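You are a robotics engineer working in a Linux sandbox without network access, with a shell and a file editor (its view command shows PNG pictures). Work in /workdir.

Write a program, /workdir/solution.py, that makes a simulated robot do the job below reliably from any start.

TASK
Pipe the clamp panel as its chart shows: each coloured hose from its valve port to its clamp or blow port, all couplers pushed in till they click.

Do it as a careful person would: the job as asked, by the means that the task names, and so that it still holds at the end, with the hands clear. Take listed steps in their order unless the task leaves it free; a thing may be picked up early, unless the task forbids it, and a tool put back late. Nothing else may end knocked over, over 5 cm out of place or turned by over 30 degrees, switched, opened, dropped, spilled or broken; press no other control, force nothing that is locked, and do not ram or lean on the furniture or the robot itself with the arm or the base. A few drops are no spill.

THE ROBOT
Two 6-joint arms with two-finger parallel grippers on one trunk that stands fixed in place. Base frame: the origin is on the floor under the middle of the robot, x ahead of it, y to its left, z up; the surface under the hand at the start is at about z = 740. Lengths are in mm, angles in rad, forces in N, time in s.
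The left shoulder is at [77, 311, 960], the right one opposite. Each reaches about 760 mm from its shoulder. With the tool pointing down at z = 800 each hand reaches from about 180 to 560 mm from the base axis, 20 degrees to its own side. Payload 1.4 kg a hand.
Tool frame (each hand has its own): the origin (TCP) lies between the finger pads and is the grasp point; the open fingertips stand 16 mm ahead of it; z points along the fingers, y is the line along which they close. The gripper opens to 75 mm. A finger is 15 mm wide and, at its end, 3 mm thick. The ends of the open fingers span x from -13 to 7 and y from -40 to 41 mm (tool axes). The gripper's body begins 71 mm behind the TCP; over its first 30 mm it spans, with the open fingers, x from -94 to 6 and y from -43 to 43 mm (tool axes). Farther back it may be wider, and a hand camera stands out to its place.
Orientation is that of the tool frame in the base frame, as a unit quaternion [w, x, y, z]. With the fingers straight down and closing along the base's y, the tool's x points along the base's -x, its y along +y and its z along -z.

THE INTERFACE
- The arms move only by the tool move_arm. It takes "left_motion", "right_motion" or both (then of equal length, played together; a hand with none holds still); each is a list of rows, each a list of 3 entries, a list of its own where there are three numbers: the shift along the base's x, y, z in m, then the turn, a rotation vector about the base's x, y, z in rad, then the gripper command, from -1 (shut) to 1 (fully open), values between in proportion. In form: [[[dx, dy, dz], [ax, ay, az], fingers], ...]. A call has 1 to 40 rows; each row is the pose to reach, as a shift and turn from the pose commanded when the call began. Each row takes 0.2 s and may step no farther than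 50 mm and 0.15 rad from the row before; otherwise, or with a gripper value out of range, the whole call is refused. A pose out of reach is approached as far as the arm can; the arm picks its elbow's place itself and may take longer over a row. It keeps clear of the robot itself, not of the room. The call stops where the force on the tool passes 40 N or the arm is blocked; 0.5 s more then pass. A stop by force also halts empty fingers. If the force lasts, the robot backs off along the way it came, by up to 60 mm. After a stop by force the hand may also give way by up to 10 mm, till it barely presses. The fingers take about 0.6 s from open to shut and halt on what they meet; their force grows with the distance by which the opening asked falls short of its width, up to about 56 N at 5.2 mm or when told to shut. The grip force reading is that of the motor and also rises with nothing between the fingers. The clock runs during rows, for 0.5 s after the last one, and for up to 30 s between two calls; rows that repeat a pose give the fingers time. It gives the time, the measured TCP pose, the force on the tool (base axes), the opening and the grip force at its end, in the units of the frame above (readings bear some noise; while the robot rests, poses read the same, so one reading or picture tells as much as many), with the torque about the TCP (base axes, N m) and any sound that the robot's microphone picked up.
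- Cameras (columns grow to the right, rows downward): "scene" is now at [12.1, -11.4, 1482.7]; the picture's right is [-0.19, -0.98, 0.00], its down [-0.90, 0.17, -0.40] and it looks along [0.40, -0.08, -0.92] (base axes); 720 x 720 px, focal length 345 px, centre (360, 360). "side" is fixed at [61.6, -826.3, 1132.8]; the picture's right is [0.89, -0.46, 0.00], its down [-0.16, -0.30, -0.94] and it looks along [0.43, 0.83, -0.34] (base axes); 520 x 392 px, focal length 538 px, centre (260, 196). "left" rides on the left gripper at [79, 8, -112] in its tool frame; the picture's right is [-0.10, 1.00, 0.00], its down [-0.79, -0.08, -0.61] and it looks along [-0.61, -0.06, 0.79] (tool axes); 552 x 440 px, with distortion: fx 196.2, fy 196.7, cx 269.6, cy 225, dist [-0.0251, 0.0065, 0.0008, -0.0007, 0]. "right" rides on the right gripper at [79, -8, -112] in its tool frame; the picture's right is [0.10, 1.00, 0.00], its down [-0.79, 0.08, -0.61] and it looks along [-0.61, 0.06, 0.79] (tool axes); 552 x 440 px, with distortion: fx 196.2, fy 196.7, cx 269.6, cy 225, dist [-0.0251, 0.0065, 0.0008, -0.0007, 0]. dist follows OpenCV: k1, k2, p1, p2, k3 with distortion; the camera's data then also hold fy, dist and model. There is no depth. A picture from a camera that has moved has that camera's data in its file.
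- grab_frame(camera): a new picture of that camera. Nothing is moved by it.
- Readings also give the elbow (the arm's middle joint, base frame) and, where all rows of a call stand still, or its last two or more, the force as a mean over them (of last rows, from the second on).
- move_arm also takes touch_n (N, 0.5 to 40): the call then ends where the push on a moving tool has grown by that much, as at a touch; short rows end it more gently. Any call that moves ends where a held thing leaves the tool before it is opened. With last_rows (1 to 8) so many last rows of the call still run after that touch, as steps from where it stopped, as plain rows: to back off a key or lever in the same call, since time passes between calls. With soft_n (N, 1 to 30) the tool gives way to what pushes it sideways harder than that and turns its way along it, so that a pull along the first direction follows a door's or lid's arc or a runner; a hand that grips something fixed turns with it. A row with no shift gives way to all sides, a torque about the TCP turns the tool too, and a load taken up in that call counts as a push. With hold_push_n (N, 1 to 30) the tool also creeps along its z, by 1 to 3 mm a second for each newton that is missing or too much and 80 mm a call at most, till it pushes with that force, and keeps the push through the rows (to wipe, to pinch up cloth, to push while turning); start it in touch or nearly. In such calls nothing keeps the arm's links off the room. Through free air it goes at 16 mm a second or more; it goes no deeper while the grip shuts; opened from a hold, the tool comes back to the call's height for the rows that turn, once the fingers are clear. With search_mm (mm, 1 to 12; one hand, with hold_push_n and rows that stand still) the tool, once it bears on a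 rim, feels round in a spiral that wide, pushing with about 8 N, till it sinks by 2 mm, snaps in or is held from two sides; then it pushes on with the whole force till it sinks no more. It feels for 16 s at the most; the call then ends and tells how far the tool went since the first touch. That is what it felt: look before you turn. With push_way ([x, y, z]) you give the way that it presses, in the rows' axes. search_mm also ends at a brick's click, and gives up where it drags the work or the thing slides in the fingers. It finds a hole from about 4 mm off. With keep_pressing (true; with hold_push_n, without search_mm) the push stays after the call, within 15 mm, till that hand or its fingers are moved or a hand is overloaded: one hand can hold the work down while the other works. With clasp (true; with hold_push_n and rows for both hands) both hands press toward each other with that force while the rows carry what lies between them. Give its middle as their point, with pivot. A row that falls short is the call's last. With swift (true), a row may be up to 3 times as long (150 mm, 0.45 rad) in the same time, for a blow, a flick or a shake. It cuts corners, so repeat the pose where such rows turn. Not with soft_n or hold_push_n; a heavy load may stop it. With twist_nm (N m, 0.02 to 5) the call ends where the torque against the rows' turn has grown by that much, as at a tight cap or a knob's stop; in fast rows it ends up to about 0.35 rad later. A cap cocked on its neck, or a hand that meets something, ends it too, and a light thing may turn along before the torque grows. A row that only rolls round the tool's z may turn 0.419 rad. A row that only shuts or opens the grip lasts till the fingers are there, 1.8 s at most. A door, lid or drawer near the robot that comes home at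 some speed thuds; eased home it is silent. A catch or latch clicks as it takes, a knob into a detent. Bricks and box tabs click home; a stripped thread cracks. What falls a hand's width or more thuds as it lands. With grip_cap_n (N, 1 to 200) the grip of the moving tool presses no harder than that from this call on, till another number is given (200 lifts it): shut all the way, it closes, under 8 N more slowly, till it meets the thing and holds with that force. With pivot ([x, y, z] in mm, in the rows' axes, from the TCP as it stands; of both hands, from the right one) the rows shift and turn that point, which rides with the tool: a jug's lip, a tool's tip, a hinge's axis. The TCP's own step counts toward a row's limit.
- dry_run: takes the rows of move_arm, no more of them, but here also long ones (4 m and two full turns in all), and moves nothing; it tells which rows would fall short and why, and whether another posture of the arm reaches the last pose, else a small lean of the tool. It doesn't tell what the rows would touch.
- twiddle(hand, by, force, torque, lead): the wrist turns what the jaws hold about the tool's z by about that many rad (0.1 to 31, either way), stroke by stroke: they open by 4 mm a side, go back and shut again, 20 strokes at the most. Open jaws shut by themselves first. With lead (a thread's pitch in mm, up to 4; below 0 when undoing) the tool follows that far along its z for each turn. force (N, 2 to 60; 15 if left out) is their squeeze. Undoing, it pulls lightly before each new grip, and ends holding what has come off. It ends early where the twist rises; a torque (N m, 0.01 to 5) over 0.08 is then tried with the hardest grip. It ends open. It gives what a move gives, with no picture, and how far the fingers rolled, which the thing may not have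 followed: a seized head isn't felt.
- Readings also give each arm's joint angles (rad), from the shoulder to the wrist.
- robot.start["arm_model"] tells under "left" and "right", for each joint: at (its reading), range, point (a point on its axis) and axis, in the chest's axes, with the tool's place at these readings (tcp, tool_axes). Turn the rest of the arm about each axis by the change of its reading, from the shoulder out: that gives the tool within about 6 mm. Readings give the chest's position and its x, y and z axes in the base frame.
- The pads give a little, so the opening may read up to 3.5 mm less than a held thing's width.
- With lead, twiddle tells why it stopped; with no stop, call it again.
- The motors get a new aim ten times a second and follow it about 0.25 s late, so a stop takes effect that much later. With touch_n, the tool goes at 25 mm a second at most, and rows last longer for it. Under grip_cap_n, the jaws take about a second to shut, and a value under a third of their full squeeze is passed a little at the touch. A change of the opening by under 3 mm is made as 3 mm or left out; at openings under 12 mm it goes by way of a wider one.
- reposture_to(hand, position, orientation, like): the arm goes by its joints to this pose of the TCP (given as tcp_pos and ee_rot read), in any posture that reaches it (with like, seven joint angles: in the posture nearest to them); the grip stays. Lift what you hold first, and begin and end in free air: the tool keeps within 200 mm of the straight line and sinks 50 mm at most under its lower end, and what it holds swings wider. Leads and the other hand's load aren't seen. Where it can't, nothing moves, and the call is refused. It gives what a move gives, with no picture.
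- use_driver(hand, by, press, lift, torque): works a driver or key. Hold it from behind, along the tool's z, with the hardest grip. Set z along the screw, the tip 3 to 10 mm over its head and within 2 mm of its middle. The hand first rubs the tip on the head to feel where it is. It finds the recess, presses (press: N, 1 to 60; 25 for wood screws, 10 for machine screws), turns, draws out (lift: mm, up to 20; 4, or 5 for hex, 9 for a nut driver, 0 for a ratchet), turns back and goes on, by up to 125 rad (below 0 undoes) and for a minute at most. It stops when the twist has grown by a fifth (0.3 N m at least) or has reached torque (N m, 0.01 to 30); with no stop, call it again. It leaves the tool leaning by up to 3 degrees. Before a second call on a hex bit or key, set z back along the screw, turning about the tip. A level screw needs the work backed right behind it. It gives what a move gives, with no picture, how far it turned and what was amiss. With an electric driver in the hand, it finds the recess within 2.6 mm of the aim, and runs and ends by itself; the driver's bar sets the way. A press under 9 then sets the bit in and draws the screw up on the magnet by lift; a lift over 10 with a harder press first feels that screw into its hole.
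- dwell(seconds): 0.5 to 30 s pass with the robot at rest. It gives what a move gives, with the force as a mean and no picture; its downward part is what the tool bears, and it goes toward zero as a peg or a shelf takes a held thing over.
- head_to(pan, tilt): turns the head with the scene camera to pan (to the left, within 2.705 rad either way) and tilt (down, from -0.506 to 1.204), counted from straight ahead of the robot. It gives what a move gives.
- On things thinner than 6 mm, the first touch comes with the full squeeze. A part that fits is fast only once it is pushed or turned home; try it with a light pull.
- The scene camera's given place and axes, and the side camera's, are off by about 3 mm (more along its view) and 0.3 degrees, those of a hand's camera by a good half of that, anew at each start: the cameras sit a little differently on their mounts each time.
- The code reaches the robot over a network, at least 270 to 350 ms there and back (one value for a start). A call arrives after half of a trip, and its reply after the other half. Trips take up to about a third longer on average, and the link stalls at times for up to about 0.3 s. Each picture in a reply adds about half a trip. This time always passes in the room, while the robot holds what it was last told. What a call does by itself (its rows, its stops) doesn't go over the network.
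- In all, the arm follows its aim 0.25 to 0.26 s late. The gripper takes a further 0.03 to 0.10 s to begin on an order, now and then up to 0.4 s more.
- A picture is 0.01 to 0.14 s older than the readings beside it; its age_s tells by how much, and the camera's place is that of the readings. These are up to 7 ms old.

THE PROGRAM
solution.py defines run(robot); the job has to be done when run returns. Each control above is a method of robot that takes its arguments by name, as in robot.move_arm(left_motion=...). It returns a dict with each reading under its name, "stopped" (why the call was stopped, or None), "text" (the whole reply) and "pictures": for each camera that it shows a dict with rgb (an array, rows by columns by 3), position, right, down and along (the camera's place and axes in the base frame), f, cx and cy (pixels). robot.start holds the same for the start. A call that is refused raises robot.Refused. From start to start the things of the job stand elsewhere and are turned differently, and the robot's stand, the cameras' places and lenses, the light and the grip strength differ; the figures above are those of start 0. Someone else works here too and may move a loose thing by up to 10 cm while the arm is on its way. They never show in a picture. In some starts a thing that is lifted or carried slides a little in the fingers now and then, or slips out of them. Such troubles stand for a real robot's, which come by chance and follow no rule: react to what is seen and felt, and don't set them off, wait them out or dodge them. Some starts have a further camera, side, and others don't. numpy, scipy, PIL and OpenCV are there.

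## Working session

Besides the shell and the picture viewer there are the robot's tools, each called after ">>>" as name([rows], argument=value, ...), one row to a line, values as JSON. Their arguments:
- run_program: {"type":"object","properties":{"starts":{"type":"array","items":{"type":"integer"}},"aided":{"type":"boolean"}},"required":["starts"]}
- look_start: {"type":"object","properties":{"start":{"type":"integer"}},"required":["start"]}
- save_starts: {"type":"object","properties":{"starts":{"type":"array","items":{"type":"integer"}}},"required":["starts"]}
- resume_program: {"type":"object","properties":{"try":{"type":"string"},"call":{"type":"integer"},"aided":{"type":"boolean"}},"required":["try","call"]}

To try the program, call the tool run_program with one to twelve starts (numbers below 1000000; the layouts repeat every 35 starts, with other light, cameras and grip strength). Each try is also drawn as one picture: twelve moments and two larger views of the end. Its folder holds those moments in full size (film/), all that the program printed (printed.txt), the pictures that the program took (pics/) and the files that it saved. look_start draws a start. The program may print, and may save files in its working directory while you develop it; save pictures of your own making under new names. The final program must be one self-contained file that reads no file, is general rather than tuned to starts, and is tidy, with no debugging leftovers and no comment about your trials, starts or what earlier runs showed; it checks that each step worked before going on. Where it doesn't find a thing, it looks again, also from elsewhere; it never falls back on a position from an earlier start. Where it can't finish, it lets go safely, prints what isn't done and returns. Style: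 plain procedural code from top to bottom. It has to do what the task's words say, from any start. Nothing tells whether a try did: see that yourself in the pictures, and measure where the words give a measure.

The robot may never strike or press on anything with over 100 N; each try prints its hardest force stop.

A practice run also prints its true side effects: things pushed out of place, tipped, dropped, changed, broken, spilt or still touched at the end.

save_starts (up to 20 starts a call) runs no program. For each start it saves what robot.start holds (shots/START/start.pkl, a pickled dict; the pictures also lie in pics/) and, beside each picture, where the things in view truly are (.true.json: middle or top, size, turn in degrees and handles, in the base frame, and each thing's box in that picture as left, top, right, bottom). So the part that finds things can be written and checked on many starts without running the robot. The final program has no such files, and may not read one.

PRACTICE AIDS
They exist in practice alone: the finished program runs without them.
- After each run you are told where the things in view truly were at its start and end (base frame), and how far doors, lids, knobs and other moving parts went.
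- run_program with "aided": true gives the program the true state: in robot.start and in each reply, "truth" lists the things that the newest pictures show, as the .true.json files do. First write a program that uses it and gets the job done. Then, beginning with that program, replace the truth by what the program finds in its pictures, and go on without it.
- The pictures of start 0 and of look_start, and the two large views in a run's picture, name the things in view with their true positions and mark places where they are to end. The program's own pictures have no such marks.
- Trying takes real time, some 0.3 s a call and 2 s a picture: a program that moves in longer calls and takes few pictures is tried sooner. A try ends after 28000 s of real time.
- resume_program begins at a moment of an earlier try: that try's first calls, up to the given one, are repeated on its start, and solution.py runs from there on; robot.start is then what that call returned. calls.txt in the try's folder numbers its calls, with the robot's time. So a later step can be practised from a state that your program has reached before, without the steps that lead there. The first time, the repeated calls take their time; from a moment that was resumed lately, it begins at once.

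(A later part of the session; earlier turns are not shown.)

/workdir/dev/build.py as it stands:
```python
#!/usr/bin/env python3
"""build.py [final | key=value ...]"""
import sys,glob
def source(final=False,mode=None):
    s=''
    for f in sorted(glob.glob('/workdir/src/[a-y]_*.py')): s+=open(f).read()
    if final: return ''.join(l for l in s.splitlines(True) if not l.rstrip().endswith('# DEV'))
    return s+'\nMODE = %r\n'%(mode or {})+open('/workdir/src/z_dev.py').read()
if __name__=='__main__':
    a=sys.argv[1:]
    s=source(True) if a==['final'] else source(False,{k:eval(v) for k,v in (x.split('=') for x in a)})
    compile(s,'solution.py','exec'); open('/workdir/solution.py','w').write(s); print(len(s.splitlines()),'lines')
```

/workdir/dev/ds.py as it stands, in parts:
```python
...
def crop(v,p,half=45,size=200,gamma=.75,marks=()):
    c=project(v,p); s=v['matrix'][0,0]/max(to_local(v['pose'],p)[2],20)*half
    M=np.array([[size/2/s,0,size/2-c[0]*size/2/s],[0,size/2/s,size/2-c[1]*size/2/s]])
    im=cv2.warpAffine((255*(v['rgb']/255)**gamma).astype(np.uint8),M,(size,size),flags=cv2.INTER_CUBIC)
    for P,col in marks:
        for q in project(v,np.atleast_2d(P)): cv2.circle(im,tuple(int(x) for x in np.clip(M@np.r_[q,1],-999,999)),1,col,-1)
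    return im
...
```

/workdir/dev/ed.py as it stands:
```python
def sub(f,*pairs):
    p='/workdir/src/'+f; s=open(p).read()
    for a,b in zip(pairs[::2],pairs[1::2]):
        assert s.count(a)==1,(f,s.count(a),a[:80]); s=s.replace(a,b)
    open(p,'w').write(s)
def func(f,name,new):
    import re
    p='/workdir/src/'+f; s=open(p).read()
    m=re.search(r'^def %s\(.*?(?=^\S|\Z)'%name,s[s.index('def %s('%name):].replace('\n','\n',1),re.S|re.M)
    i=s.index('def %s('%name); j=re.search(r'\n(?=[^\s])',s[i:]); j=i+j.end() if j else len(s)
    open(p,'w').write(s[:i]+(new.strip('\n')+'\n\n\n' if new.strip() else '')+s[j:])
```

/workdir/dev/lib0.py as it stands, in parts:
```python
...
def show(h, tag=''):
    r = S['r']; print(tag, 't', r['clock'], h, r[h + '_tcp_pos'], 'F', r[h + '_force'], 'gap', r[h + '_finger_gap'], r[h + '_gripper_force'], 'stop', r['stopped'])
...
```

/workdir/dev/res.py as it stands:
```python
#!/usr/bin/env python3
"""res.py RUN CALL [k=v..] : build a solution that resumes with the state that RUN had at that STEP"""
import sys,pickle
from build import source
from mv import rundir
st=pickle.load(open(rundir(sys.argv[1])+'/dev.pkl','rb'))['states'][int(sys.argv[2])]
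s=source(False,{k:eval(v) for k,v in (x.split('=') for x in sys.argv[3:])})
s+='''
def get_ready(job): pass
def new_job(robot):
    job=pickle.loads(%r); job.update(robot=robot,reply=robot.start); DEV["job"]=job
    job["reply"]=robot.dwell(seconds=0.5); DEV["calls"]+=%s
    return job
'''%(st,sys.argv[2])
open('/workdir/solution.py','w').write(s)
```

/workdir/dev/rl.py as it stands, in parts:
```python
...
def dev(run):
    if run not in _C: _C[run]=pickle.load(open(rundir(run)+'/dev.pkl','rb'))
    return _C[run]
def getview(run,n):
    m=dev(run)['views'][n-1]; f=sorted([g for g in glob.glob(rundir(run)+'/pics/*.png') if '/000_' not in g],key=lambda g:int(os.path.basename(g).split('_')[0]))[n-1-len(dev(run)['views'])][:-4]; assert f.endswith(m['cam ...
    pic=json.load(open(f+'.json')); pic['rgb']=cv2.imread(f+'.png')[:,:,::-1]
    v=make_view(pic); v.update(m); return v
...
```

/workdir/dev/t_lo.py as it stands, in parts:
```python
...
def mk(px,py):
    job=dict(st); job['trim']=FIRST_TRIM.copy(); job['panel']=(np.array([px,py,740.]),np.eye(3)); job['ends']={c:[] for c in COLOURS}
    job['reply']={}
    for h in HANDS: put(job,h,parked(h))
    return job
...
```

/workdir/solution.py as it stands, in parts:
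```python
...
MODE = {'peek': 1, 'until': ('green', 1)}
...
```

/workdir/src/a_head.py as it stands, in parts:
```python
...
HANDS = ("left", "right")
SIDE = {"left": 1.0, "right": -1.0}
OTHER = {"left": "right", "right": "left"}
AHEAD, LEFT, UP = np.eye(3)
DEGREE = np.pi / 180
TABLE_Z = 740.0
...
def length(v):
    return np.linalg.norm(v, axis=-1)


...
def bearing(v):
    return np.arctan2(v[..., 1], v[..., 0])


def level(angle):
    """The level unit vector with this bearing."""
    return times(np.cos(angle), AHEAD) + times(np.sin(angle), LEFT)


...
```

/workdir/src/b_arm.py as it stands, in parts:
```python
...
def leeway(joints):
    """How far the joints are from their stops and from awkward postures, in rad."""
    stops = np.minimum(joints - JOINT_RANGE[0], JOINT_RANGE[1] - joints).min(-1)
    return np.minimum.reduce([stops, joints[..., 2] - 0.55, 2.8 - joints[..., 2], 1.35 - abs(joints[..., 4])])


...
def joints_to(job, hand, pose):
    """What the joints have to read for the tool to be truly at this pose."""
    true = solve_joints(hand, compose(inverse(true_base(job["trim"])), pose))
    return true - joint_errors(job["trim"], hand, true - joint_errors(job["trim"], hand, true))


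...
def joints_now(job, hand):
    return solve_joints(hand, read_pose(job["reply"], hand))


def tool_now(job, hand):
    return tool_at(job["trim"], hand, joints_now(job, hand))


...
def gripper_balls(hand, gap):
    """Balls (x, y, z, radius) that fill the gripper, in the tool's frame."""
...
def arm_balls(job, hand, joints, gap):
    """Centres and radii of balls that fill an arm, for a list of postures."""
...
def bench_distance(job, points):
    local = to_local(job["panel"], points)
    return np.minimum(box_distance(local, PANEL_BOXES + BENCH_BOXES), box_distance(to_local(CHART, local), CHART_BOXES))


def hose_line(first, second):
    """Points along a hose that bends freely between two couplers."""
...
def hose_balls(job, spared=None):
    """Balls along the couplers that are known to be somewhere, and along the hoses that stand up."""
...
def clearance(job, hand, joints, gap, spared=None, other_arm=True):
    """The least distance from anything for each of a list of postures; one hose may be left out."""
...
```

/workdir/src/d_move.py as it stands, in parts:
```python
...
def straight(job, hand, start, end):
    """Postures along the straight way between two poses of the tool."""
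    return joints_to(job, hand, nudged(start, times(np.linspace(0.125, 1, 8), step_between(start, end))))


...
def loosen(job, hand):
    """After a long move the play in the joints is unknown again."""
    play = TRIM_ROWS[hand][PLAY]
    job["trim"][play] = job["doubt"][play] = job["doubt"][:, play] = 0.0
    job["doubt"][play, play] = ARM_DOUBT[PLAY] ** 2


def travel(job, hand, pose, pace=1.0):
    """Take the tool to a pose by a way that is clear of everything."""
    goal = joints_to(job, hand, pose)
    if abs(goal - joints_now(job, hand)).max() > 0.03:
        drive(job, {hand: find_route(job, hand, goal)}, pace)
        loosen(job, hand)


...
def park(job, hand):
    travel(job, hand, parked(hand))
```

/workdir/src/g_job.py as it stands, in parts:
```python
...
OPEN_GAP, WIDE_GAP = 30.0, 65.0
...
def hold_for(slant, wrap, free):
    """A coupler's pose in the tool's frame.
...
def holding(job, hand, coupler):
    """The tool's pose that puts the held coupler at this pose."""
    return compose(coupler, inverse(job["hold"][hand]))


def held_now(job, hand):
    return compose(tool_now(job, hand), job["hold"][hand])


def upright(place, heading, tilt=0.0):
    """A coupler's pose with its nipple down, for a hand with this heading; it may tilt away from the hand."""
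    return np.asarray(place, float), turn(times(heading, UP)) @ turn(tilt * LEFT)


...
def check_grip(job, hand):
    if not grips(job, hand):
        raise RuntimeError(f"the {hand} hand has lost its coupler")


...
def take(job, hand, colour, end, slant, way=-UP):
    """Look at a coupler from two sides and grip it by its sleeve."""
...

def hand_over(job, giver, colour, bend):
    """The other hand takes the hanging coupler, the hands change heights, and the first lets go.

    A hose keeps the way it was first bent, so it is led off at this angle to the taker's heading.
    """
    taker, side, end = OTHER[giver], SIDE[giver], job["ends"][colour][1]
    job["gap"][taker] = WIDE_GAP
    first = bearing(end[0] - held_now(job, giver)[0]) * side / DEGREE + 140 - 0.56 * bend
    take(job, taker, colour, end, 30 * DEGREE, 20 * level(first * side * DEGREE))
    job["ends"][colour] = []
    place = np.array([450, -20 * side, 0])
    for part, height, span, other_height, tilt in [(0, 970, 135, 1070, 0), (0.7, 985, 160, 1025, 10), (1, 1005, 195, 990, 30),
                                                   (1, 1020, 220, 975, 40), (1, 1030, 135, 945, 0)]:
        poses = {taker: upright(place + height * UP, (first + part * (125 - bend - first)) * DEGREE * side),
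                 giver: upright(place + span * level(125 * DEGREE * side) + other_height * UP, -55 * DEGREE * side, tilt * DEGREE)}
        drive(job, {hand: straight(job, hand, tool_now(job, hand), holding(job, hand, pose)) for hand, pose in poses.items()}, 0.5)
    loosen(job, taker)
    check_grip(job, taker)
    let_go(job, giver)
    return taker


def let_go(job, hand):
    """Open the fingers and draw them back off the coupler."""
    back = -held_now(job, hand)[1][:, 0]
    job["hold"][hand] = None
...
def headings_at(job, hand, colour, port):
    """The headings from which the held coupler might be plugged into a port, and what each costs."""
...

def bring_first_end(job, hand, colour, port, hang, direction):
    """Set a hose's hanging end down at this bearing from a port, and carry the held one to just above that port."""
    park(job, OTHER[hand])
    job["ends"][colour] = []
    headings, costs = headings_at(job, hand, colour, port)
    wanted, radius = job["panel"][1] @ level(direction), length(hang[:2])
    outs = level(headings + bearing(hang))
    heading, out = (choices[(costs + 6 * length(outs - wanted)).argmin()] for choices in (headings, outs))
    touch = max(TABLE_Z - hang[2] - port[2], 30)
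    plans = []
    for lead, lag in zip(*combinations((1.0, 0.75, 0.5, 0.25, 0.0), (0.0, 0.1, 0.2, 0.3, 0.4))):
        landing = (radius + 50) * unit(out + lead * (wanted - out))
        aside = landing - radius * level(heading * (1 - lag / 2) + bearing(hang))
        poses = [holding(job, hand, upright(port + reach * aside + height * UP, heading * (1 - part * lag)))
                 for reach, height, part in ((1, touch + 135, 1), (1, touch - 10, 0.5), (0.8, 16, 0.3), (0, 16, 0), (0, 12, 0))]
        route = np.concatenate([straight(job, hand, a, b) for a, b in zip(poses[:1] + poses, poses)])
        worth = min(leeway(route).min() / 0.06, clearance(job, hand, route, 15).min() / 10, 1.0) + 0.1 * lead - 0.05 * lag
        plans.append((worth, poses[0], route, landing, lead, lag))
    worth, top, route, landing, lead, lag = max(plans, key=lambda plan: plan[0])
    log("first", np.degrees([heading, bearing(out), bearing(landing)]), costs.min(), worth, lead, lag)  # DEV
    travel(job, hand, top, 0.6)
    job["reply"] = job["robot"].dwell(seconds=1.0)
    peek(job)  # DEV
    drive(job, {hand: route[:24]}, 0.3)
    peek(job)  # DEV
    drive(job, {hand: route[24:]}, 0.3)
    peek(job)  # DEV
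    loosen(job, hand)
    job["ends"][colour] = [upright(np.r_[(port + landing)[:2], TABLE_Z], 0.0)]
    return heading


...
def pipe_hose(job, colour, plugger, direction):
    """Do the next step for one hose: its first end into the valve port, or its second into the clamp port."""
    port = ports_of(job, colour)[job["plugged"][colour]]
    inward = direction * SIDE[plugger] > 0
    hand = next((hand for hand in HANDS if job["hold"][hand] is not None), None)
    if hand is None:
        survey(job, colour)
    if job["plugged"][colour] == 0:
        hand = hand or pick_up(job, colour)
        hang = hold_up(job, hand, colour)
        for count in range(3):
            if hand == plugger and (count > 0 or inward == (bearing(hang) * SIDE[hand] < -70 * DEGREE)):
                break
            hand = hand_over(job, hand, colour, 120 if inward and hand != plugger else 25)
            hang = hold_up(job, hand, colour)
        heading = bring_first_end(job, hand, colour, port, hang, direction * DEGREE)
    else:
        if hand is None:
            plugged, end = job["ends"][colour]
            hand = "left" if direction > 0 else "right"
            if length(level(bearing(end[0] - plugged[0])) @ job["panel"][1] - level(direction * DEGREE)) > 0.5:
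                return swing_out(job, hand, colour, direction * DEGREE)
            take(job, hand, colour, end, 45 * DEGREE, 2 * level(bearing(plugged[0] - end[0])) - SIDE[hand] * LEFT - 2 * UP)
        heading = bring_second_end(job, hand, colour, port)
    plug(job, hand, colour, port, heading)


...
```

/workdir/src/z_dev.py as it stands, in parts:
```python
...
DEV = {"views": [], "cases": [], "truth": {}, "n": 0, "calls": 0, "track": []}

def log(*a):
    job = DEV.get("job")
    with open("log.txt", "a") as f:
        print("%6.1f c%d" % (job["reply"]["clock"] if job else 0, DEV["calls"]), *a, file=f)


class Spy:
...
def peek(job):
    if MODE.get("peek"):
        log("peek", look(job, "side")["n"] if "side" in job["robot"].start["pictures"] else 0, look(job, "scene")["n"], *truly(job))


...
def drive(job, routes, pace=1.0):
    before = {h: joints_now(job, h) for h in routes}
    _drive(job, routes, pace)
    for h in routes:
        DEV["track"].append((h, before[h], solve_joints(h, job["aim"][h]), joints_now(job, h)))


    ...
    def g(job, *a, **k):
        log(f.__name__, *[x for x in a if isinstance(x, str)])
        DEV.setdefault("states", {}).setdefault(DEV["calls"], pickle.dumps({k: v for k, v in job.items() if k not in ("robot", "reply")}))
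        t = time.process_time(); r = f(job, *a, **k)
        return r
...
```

```bash
cd /workdir/dev; cat t_ho.py | head -50; cat t_lo.py | head -30; sed -n '12,24p' ../runs/036_start41/calls.txt; python3 - <<'E'
from rl import *
d=dev('35.41')
for v in d['views']:
    if 66<=v['n']<=78 and v['truth']:
        print(v['n'],v['call'],[(np.round(t['centre']),t.get('turn'),t.get('tilt')) for t in v['truth'] if t['name']=='green coupler'])
print(d['views'][70]['truth'][1])
print(sorted(dev('36')['states']))
E
```

```text
from t_sw import *
job=mk(350,0,()); 
for slant in (30,35):
  job['hold']={h:hold_for(slant*DEGREE,9.5) for h in HANDS}
  res=[]
  for x in (300,330,360,390):
   for y in (0,30,60,90):
    for z in (1050,1080):
     for hg in (-10,-20,-30,-40,-50):
      w=[]
      for dl in (-25,0,25):
        b=(hg+dl)*DEGREE; P=np.array([x,y,z]); Q=P+130*level(b)-112*UP; ht=b+55*DEGREE
        J=lambda h,p,a: joints_to(job,h,holding(job,h,upright(p,a)))
        g=[J('left',P,hg*DEGREE),J('left',P-112*UP,hg*DEGREE),J('left',P-60*UP-45*level(hg*DEGREE),hg*DEGREE)]
        t=[J('right',Q,ht),J('right',Q+112*UP,ht),J('right',Q-55*level(ht),ht)]
        w.append(leeway(np.array(g+t)).min())
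      res.append((round(min(w),2),x,y,z,hg))
  print(slant,sorted(res)[::-1][:8])
  for px,py in ((350,-60),(350,90),(300,-10),(300,40)):
    order=(2,3,4,1,0)
    for n,k in enumerate(order):
        j2=mk(px,py,order[:n]); j2['hold']=job['hold']; hand='right' if k>=2 else 'left'
        o=[]
        for P in (VALVE_PORTS,CLAMP_PORTS):
            h,c=headings_at(j2,hand,COLOURS[k],to_base(j2['panel'],P[k])); ok=np.degrees(h[c<2.5]); o.append((ok.min().round(),ok.max().round()) if len(ok) else c.min())
        print(px,py,COLOURS[k],np.array(o[0]),np.array(o[1]))
from rl import *
st=dev('29')['state']
def mk(px,py):
    job=dict(st); job['trim']=FIRST_TRIM.copy(); job['panel']=(np.array([px,py,740.]),np.eye(3)); job['ends']={c:[] for c in COLOURS}
    job['reply']={}
    for h in HANDS: put(job,h,parked(h))
    return job
def put(job,h,p):
    job['reply'].update({h+'_tcp_pos':p[0],h+'_ee_rot':np.roll(Rotation.from_matrix(p[1]).as_quat(),1),h+'_finger_gap':30})
if __name__=='__main__':
  ims=[]
  X,Y=np.meshgrid(np.arange(220,-220,-4.),np.arange(500,-100,-4.),indexing='ij')
  for place in [(0,250,250,-70,5),(20,270,250,-60,12),(20,230,230,-80,0),(40,240,240,-20,0),(-20,250,240,-20,-10),(30,290,240,-75,20)]:
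    for px,py in((300,-60),(350,90)):
        job=mk(px,py); h='left'; p=pose_by_panel(job,h,*place); put(job,h,p); j=joints_to(job,h,p)
        v=getview('29',5); v['pose']=compose(p,job['mount'][h]); v['screens']=screens(job); hid=hidden_pixels(v).astype(np.float32); hid[[0,-1]]=hid[:,[0,-1]]=1
        P=to_base(job['panel'],np.stack([X,Y,0*X+8],-1)); vis=1-sample(hid,project(v,P))
        for t in np.linspace(.05,.6,25): vis*=box_distance(P+t*(v['pose'][0]-P),ROBOT_BOXES)>0
        res=to_local(v['pose'],P)[...,2]/196
        im=cv2.applyColorMap(np.clip((res-1)*170,0,255).astype(np.uint8),cv2.COLORMAP_JET)[...,::-1]*(vis[...,None]>.5); im=cv2.resize(im.astype(np.uint8),None,fx=2,fy=2)
        cv2.rectangle(im,(175,48),(325,172),(255,255,255)); cv2.rectangle(im,(75,120),(162,192),(255,0,255))
        cv2.putText(im,'%s %.2f %.0f'%(place,leeway(j),clearance(job,h,j,30)[0]),(2,12),0,.4,(255,255,255)); ims.append(im)
  show(ims,4)
12 24.2 s move_arm
13 24.5 s grab_frame
14 28.9 s move_arm
15 31.8 s move_arm
16 32.1 s grab_frame
17 35.3 s move_arm
18 35.7 s grab_frame
19 38.5 s move_arm
20 38.8 s grab_frame
21 43.6 s move_arm
22 44.0 s grab_frame
23 47.2 s move_arm
24 47.6 s grab_frame
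66 235 [(array([ 345.,  -26., 1097.]), None, 1), (array([ 268.,   45., 1019.]), None, 11)]
67 241 [(array([ 421., -106.,  820.]), None, 1), (array([ 299., -187.,  786.]), None, 5)]
68 242 [(array([ 421., -106.,  820.]), None, 1), (array([ 299., -187.,  786.]), None, 5)]
69 245 [(array([ 420., -104.,  814.]), None, 1), (array([ 299., -187.,  786.]), None, 6)]
70 246 [(array([ 420., -104.,  814.]), None, 2), (array([ 299., -187.,  786.]), None, 6)]
71 258 [(array([ 420., -105.,  795.]), None, 0), (array([ 301., -199.,  768.]), None, 10)]
72 260 [(array([ 420., -105.,  795.]), None, 0), (array([ 301., -199.,  768.]), None, 10)]
73 269 [(array([ 420., -105.,  795.]), None, 2), (array([ 329., -238.,  760.]), None, 14)]
74 271 [(array([ 420., -105.,  795.]), None, 2), (array([ 329., -238.,  760.]), None, 14)]
75 274 [(array([ 420., -105.,  795.]), None, 2), (array([ 329., -238.,  760.]), None, 14)]
76 276 [(array([ 420., -105.,  795.]), None, 2), (array([ 329., -238.,  760.]), None, 14)]
77 285 [(array([ 420., -105.,  795.]), None, 2), (array([ 279., -119.,  820.]), None, 1)]
78 286 [(array([ 420., -105.,  795.]), None, 2), (array([ 279., -119.,  820.]), None, 1)]
{'name': 'red coupler', 'centre': [494.0, -362.0, 748.0], 'size': [15.0, 15.0, 40.0], 'yaw': -95.0, 'tilt': 90, 'foot_top_z': [740.0, 755.0]}
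[196, 200, 209, 215, 228, 230, 236, 244, 254, 261, 264]
```

```bash
cd /workdir/dev; python3 - <<'E'
from rl import *
d=dev('35.41')
for v in d['views']:
    if 66<=v['n']<=86 and v['truth']:
        print(v['n'],v['call'],[(np.round(t['centre']),t.get('yaw'),t.get('tilt')) for t in v['truth'] if t['name']=='green coupler'])
d=dev('36')
for v in d['views']:
    print(v['n'],v['call'],[(np.round(t['centre']),t.get('yaw'),t.get('tilt')) for t in v['truth'] if t['name']=='green coupler'])
print([t for t in d['views'][-1]['truth'] if t['name']=='green air hose'])
E
sed -n '194,218p' ../runs/036_start41/calls.txt
```

```text
66 235 [(array([ 345.,  -26., 1097.]), -148.0, 1), (array([ 268.,   45., 1019.]), -109.0, 11)]
67 241 [(array([ 421., -106.,  820.]), -76.0, 1), (array([ 299., -187.,  786.]), -31.0, 5)]
68 242 [(array([ 421., -106.,  820.]), -76.0, 1), (array([ 299., -187.,  786.]), -31.0, 5)]
69 245 [(array([ 420., -104.,  814.]), -76.0, 1), (array([ 299., -187.,  786.]), -32.0, 6)]
70 246 [(array([ 420., -104.,  814.]), -76.0, 2), (array([ 299., -187.,  786.]), -32.0, 6)]
71 258 [(array([ 420., -105.,  795.]), -76.0, 0), (array([ 301., -199.,  768.]), -27.0, 10)]
72 260 [(array([ 420., -105.,  795.]), -76.0, 0), (array([ 301., -199.,  768.]), -27.0, 10)]
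73 269 [(array([ 420., -105.,  795.]), -76.0, 2), (array([ 329., -238.,  760.]), -7.0, 14)]
74 271 [(array([ 420., -105.,  795.]), -76.0, 2), (array([ 329., -238.,  760.]), -7.0, 14)]
75 274 [(array([ 420., -105.,  795.]), -76.0, 2), (array([ 329., -238.,  760.]), -7.0, 14)]
76 276 [(array([ 420., -105.,  795.]), -76.0, 2), (array([ 329., -238.,  760.]), -7.0, 14)]
77 285 [(array([ 420., -105.,  795.]), -76.0, 2), (array([ 279., -119.,  820.]), 24.0, 1)]
78 286 [(array([ 420., -105.,  795.]), -76.0, 2), (array([ 279., -119.,  820.]), 24.0, 1)]
79 288 [(array([ 420., -105.,  795.]), -77.0, 2), (array([ 280., -117.,  815.]), 25.0, 1)]
80 289 [(array([ 420., -105.,  795.]), -77.0, 2), (array([ 280., -117.,  815.]), 25.0, 1)]
81 299 [(array([ 420., -105.,  795.]), -77.0, 2), (array([ 280., -117.,  820.]), 25.0, 1)]
82 300 [(array([ 420., -105.,  795.]), -77.0, 2), (array([ 280., -117.,  820.]), 25.0, 1)]
83 303 [(array([ 420., -105.,  795.]), -77.0, 2), (array([ 280., -118.,  815.]), 25.0, 2)]
84 304 [(array([ 420., -105.,  795.]), -77.0, 2), (array([ 280., -118.,  815.]), 25.0, 2)]
85 319 [(array([ 420., -105.,  795.]), -78.0, 2), (array([ 280., -118.,  794.]), 24.0, 2)]
86 321 [(array([ 420., -105.,  795.]), -78.0, 2), (array([ 280., -118.,  794.]), 24.0, 2)]
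1 197 [(array([583., 199., 748.]), -105.0, 90), (array([320., 297., 748.]), -116.0, 90)]
2 199 [(array([583., 199., 748.]), -105.0, 90), (array([320., 297., 748.]), -116.0, 90)]
3 202 [(array([583., 199., 748.]), -105.0, 90), (array([320., 297., 748.]), -116.0, 90)]
4 204 [(array([583., 199., 748.]), -105.0, 90), (array([320., 297., 748.]), -116.0, 90)]
5 213 [(array([462.,  -6., 987.]), -123.0, 13), (array([ 342.,   33., 1098.]), -90.0, 1)]
6 214 [(array([462.,  -6., 987.]), -123.0, 13), (array([ 342.,   33., 1098.]), -90.0, 1)]
7 215 [(array([462.,  -6., 987.]), -123.0, 13), (array([ 342.,   33., 1098.]), -90.0, 1)]
8 217 [(array([462.,  -6., 987.]), -123.0, 13), (array([ 342.,   33., 1098.]), -90.0, 1)]
9 219 [(array([462.,  -6., 987.]), -123.0, 13), (array([ 342.,   33., 1098.]), -90.0, 1)]
10 234 [(array([ 343.,  -28., 1098.]), -152.0, 1), (array([ 276.,   43., 1025.]), -111.0, 11)]
11 235 [(array([ 343.,  -28., 1098.]), -152.0, 1), (array([ 276.,   43., 1025.]), -111.0, 11)]
12 236 [(array([ 343.,  -28., 1098.]), -152.0, 1), (array([ 276.,   43., 1025.]), -111.0, 11)]
13 240 [(array([ 486., -222.,  972.]), -101.0, 0), (array([ 390., -233.,  900.]), -59.0, 11)]
14 242 [(array([ 474., -199.,  822.]), -87.0, 1), (array([ 382., -250.,  760.]), -41.0, 10)]
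15 244 [(array([ 422., -108.,  820.]), -80.0, 1), (array([ 315., -175.,  768.]), -36.0, 1)]
16 246 [(array([ 422., -108.,  820.]), -80.0, 1), (array([ 315., -175.,  768.]), -36.0, 1)]
17 247 [(array([ 422., -108.,  820.]), -80.0, 1), (array([ 315., -175.,  768.]), -36.0, 1)]
18 251 [(array([ 420., -105.,  814.]), -80.0, 2), (array([ 314., -175.,  768.]), -36.0, 0)]
19 252 [(array([ 420., -105.,  814.]), -80.0, 2), (array([ 314., -175.,  768.]), -36.0, 0)]
20 265 [(array([ 420., -105.,  794.]), -80.0, 0), (array([ 300., -195.,  768.]), -29.0, 12)]
[{'name': 'green air hose', 'centre': [364.0, -144.0, 846.0], 'corners': [[305.0, -196.0, 791.0], [305.0, -196.0, 791.0], [420.0, -105.0, 818.0], [420.0, -105.0, 818.0]], 'top_z': 878.0}]
194 445.6 s move_arm
195 449.6 s move_arm
196 451.0 s dwell
197 451.3 s grab_frame
198 455.5 s move_arm
199 455.8 s grab_frame
200 460.4 s move_arm
201 465.6 s move_arm
202 465.9 s grab_frame
203 471.0 s move_arm
204 471.3 s grab_frame
205 473.7 s move_arm
206 475.6 s move_arm
207 477.6 s move_arm
208 479.3 s move_arm
209 485.5 s move_arm
210 488.6 s move_arm
211 492.4 s move_arm
212 494.3 s dwell
213 494.6 s grab_frame
214 495.1 s grab_frame
215 495.7 s grab_frame
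216 502.2 s move_arm
217 502.5 s grab_frame
218 508.4 s move_arm
```

```bash
cd /workdir/dev; PYTHONPATH=. python3 - <<'E'
from ed import *
func('g_job.py','bring_first_end','''
def bring_first_end(job, hand, colour, port, hang, direction):
    """Set a hose's hanging end down beside the ports, and carry the held one to just above its port."""
    park(job, OTHER[hand])
    job["ends"][colour] = []
    headings, costs = headings_at(job, hand, colour, port)
    outs, things = level(headings + bearing(hang)), hose_balls(job)
    landings = (port + (length(hang[:2]) + 65) * outs) * (1, 1, 0) + (TABLE_Z + 35) * UP
    costs += 6 * length(outs @ job["panel"][1] - level(direction))
    costs += np.interp(cdist(landings, things[:, :3]).min(1), (20, 55), (3, 0)) + np.interp(bench_distance(job, landings), (0, 25), (4, 0))
    heading, out, landing = (choices[costs.argmin()] for choices in (headings, outs, landings))
    touch = max(TABLE_Z - hang[2] - port[2], 30)
    plans = []
    for lag in (0.0, 0.1, 0.2, 0.3, 0.4):
        poses = [holding(job, hand, upright(port + reach * out + height * UP, heading * (1 - part * lag)))
                 for reach, height, part in ((40, touch + 135, 1), (40, touch, 0.5), (0, 22, 0), (0, 12, 0))]
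        route = np.concatenate([straight(job, hand, a, b) for a, b in zip(poses[:1] + poses, poses)])
        plans.append((min(leeway(route).min() / 0.06, clearance(job, hand, route, 15).min() / 15, 1.0), poses[0], route))
    _, top, route = max(plans, key=lambda plan: plan[0])
    log("first", np.degrees([heading, bearing(out)]), costs.min(), np.array([p[0] for p in plans]))  # DEV
    travel(job, hand, top, 0.6)
    job["reply"] = job["robot"].dwell(seconds=1.0)
    peek(job)  # DEV
    drive(job, {hand: route}, 0.4)
    peek(job)  # DEV
    loosen(job, hand)
    job["ends"][colour] = [upright(landing - 30 * UP, 0.0)]
    return heading
''')
sub('g_job.py','''    first = bearing(end[0] - held_now(job, giver)[0]) * side / DEGREE + 140 - 0.56 * bend
''','''    first, line = bearing(end[0] - held_now(job, giver)[0]) * side / DEGREE + 143 - 0.68 * bend, 120 + 0.2 * bend
''','''(first + part * (125 - bend - first))''','''(first + part * (line - bend - first))''',
'''span * level(125 * DEGREE * side) + other_height * UP, -55 * DEGREE * side, tilt * DEGREE)}
''','''span * level(line * DEGREE * side) + other_height * UP, (line - 180) * DEGREE * side, tilt * DEGREE)}
''','''holding(job, hand, pose)) for hand, pose in poses.items()}, 0.5)
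''','''holding(job, hand, pose)) for hand, pose in poses.items()}, 0.5)
        log("   station", clearance(job, taker, joints_now(job, taker), 15), [leeway(joints_now(job, h)).round(2) for h in HANDS], *[job["reply"][h + "_force"] for h in HANDS])  # DEV
        peek(job)  # DEV
''','120 if inward and','145 if inward and')
E
python3 res.py 36 209 peek=1 'until=("green",1)'
```

```text
(no output)
```

>>> resume_program(try="036_start41", call=209, aided=true)

```text
start 41: the program ran to its end; ended at 712 s after 103 calls; force stops 1, the hardest at 47 N; side effects: none; picture: runs/037_start41/film.png
truly, at the start (base frame, mm): red air hose middle [354.0, -354.0, 745.0]; red coupler middle [494.0, -362.0, 748.0], turned -95.0 degrees; red coupler middle [215.0, -337.0, 748.0], turned -95.0 degrees; blue air hose middle [373.0, 140.0, 745.0]; blue coupler middle [513.0, 133.0, 748.0], turned -91.0 degrees; blue coupler middle [233.0, 138.0, 748.0], turned -91.0 degrees; yellow air hose middle [361.0, -274.0, 745.0]; yellow coupler middle [501.0, -277.0, 748.0], turned -93.0 degrees; yellow coupler middle [222.0, -262.0, 748.0], turned -93.0 degrees; green air hose middle [451.0, 246.0, 748.0]; green coupler middle [583.0, 199.0, 748.0], turned -105.0 degrees; green coupler middle [320.0, 297.0, 748.0], turned -116.0 degrees; black air hose middle [407.0, 230.0, 745.0]; black coupler middle [538.0, 280.0, 748.0], turned -65.0 degrees; black coupler middle [276.0, 180.0, 748.0], turned -72.0 degrees; black knurled nut middle [370.0, -505.0, 748.0], turned -90.0 degrees
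truly, at the end (base frame, mm): red air hose middle [354.0, -354.0, 745.0]; red coupler middle [494.0, -362.0, 748.0], turned -95.0 degrees; red coupler middle [215.0, -337.0, 748.0], turned -95.0 degrees; blue air hose middle [346.0, -12.0, 861.0]; blue coupler middle [420.0, -15.0, 794.0], turned -138.0 degrees; blue coupler middle [280.0, -2.0, 794.0], turned 138.0 degrees; yellow air hose middle [348.0, -57.0, 863.0]; yellow coupler middle [280.0, -60.0, 794.0], turned 4.0 degrees; yellow coupler middle [420.0, -60.0, 795.0], turned 22.0 degrees; green air hose middle [434.0, 214.0, 749.0]; green coupler middle [400.0, 106.0, 748.0], turned 141.0 degrees; green coupler middle [350.0, 252.0, 749.0], turned -81.0 degrees; black air hose middle [407.0, 230.0, 745.0]; black coupler middle [538.0, 280.0, 748.0], turned -66.0 degrees; black coupler middle [276.0, 180.0, 748.0], turned -72.0 degrees; black knurled nut middle [290.0, -505.0, 748.0], turned -90.0 degrees
green hose: a pose was out of reach
green hose: a pose was out of reach
green hose: a pose was out of reach
green hose: a pose was out of reach
green hose: a pose was out of reach
green hose: a pose was out of reach
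plugged {'red': 0, 'blue': 2, 'yellow': 2, 'green': 0, 'black': 0} clock 711.8
```

```bash
cd /workdir; dev/lg 37 400 | grep "STEP\|peek\|first\|hanging\|TROUBLE\|hold_up\|station\|grip" | cut -c1-190
```

```text
 486.8 c210 STEP green 0 (([182., 223., 236.]), ([-2.,  0., 10.])) (([ 50., 261., 338.]), ([-0., -0., 10.]))
 486.8 c210 hold_up left green
 495.6 c216    hanging green (([122.,  24., -93.]), ([ 45.,  91., 102.], dtype=float32)) (([65., -1., 11.]), ([  0., 119.,   0.], dtype=float32))
 518.2 c224    grip 14.8 55.7 [-0.1 -0.5 32.2] [23.4  0.  21.6] [0.8 0.5 0.2]
 520.7 c225    station [53.2] [np.float64(0.91), np.float64(0.84)] [4.3, -4.9, 2.9] [-3.0, 0.6, -1.1]
 520.7 c226 peek 0 6 (([ 92.,  49., 229.]), ([ 0.,  0., 10.])) (([-21., 110., 330.]), ([-0.,  0., 10.]))
 523.7 c227    station [17.6] [np.float64(0.87), np.float64(0.88)] [3.3, -0.1, -0.4] [-7.5, -2.0, -3.2]
 523.7 c228 peek 0 7 (([ 82.,  47., 236.]), ([ 0.,  0., 10.])) (([-28., 117., 297.]), ([ 1., -0., 10.]))
 527.1 c229    station [-13.4] [np.float64(0.67), np.float64(0.8)] [5.6, 0.9, 8.6] [-9.2, -4.7, -9.6]
 527.1 c230 peek 0 8 (([ 66.,  32., 235.]), ([ 1.,  2., 10.])) (([-31., 123., 269.]), ([ 3., -2.,  9.]))
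 529.4 c231 TROUBLE a pose was out of reach
 529.4 c232 peek 0 9 (([ 58.,  28., 232.]), ([ 1.,  2., 10.])) (([-33., 123., 266.]), ([ 3., -2.,  9.]))
 536.6 c235 STEP green 0 (([ 56.,  73., 120.]), ([-0.,  0., 10.])) (([-50., 134., 258.]), ([ 4., -3.,  9.]))
 536.6 c235 hold_up left green
 544.8 c241    hanging green (([117.,   7., -87.]), ([ 73., 104., 116.], dtype=float32))
 565.4 c249    grip 14.8 55.8 [-0.9  0.1 30.2] [23.4  0.  21.6] [0.9 0.5 0.1]
 567.7 c250    station [39.7] [np.float64(0.82), np.float64(0.88)] [4.8, -3.5, 0.3] [-6.9, -0.6, -0.9]
 567.7 c251 peek 0 15 (([ 92.,  57., 235.]), ([ 0., -0., 10.])) (([-33., 120., 326.]), ([ 0., -0., 10.]))
 570.5 c252    station [15.2] [np.float64(0.82), np.float64(0.84)] [6.9, -3.1, 3.7] [-8.4, -0.7, -4.2]
 570.5 c253 peek 0 16 (([ 82.,  53., 236.]), ([ 0.,  0., 10.])) (([-35., 123., 295.]), ([ 1., -1., 10.]))
 573.6 c254    station [-13.2] [np.float64(0.64), np.float64(0.78)] [6.6, -0.7, 8.3] [-9.3, -2.6, -10.1]
 573.6 c255 peek 0 17 (([ 69.,  38., 236.]), ([ 1.,  1., 10.])) (([-36., 123., 265.]), ([ 3., -2.,  9.]))
 575.6 c256 TROUBLE a pose was out of reach
 575.6 c257 peek 0 18 (([ 68.,  34., 236.]), ([ 1.,  1., 10.])) (([-35., 121., 265.]), ([ 3., -2.,  9.]))
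 605.0 c266 STEP green 0 (([158., 179.,   7.]), ([-3., 10.,  1.])) (([-30., 297.,   5.]), ([7., 7., 2.]))
 636.3 c280    grip 14.8 56.3 [-0.4  0.1 31.4] [19.5  0.  27.8] [ 0.1  0.1 -1. ]
 642.3 c281 hold_up left green
 651.3 c287    hanging green (([ 14., -90., -83.]), ([ 86., 133., 125.], dtype=float32))
 675.0 c295    grip 14.8 55.8 [-0.4 -0.9 32.1] [24.4  0.  19. ] [ 0.9 -0.3 -0.1]
 676.4 c296 TROUBLE a pose was out of reach
 676.4 c297 peek 0 29 (([-37.,  19., 232.]), ([-0., -1., 10.])) (([-18.,  98., 334.]), ([ 1., -0., 10.]))
 679.8 c299 STEP green 0 (([-49.,  16., 231.]), ([ 0., -0., 10.])) (([-18.,  98., 334.]), ([ 1., -0., 10.]))
 679.8 c299 hold_up left green
 681.0 c300 TROUBLE a pose was out of reach
 681.0 c301 peek 0 30 (([-48.,  16., 231.]), ([-0., -1., 10.])) (([-18.,  98., 334.]), ([ 1., -0., 10.]))
 681.0 c301 STEP green 0 (([-48.,  16., 231.]), ([-0., -1., 10.])) (([-18.,  98., 334.]), ([ 1., -0., 10.]))
 681.0 c301 hold_up left green
 682.8 c302 TROUBLE a pose was out of reach
 682.8 c303 peek 0 31 (([-48.,  16., 231.]), ([-0., -1., 10.])) (([-18.,  98., 334.]), ([ 1., -0., 10.]))
 682.8 c303 STEP green 0 (([-48.,  16., 231.]), ([-0., -1., 10.])) (([-18.,  98., 334.]), ([ 1., -0., 10.]))
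 682.8 c303 hold_up left green
 684.5 c304 TROUBLE a pose was out of reach
 684.5 c305 peek 0 32 (([-48.,  16., 231.]), ([-0., -1., 10.])) (([-18.,  98., 334.]), ([ 1., -0., 10.]))
```

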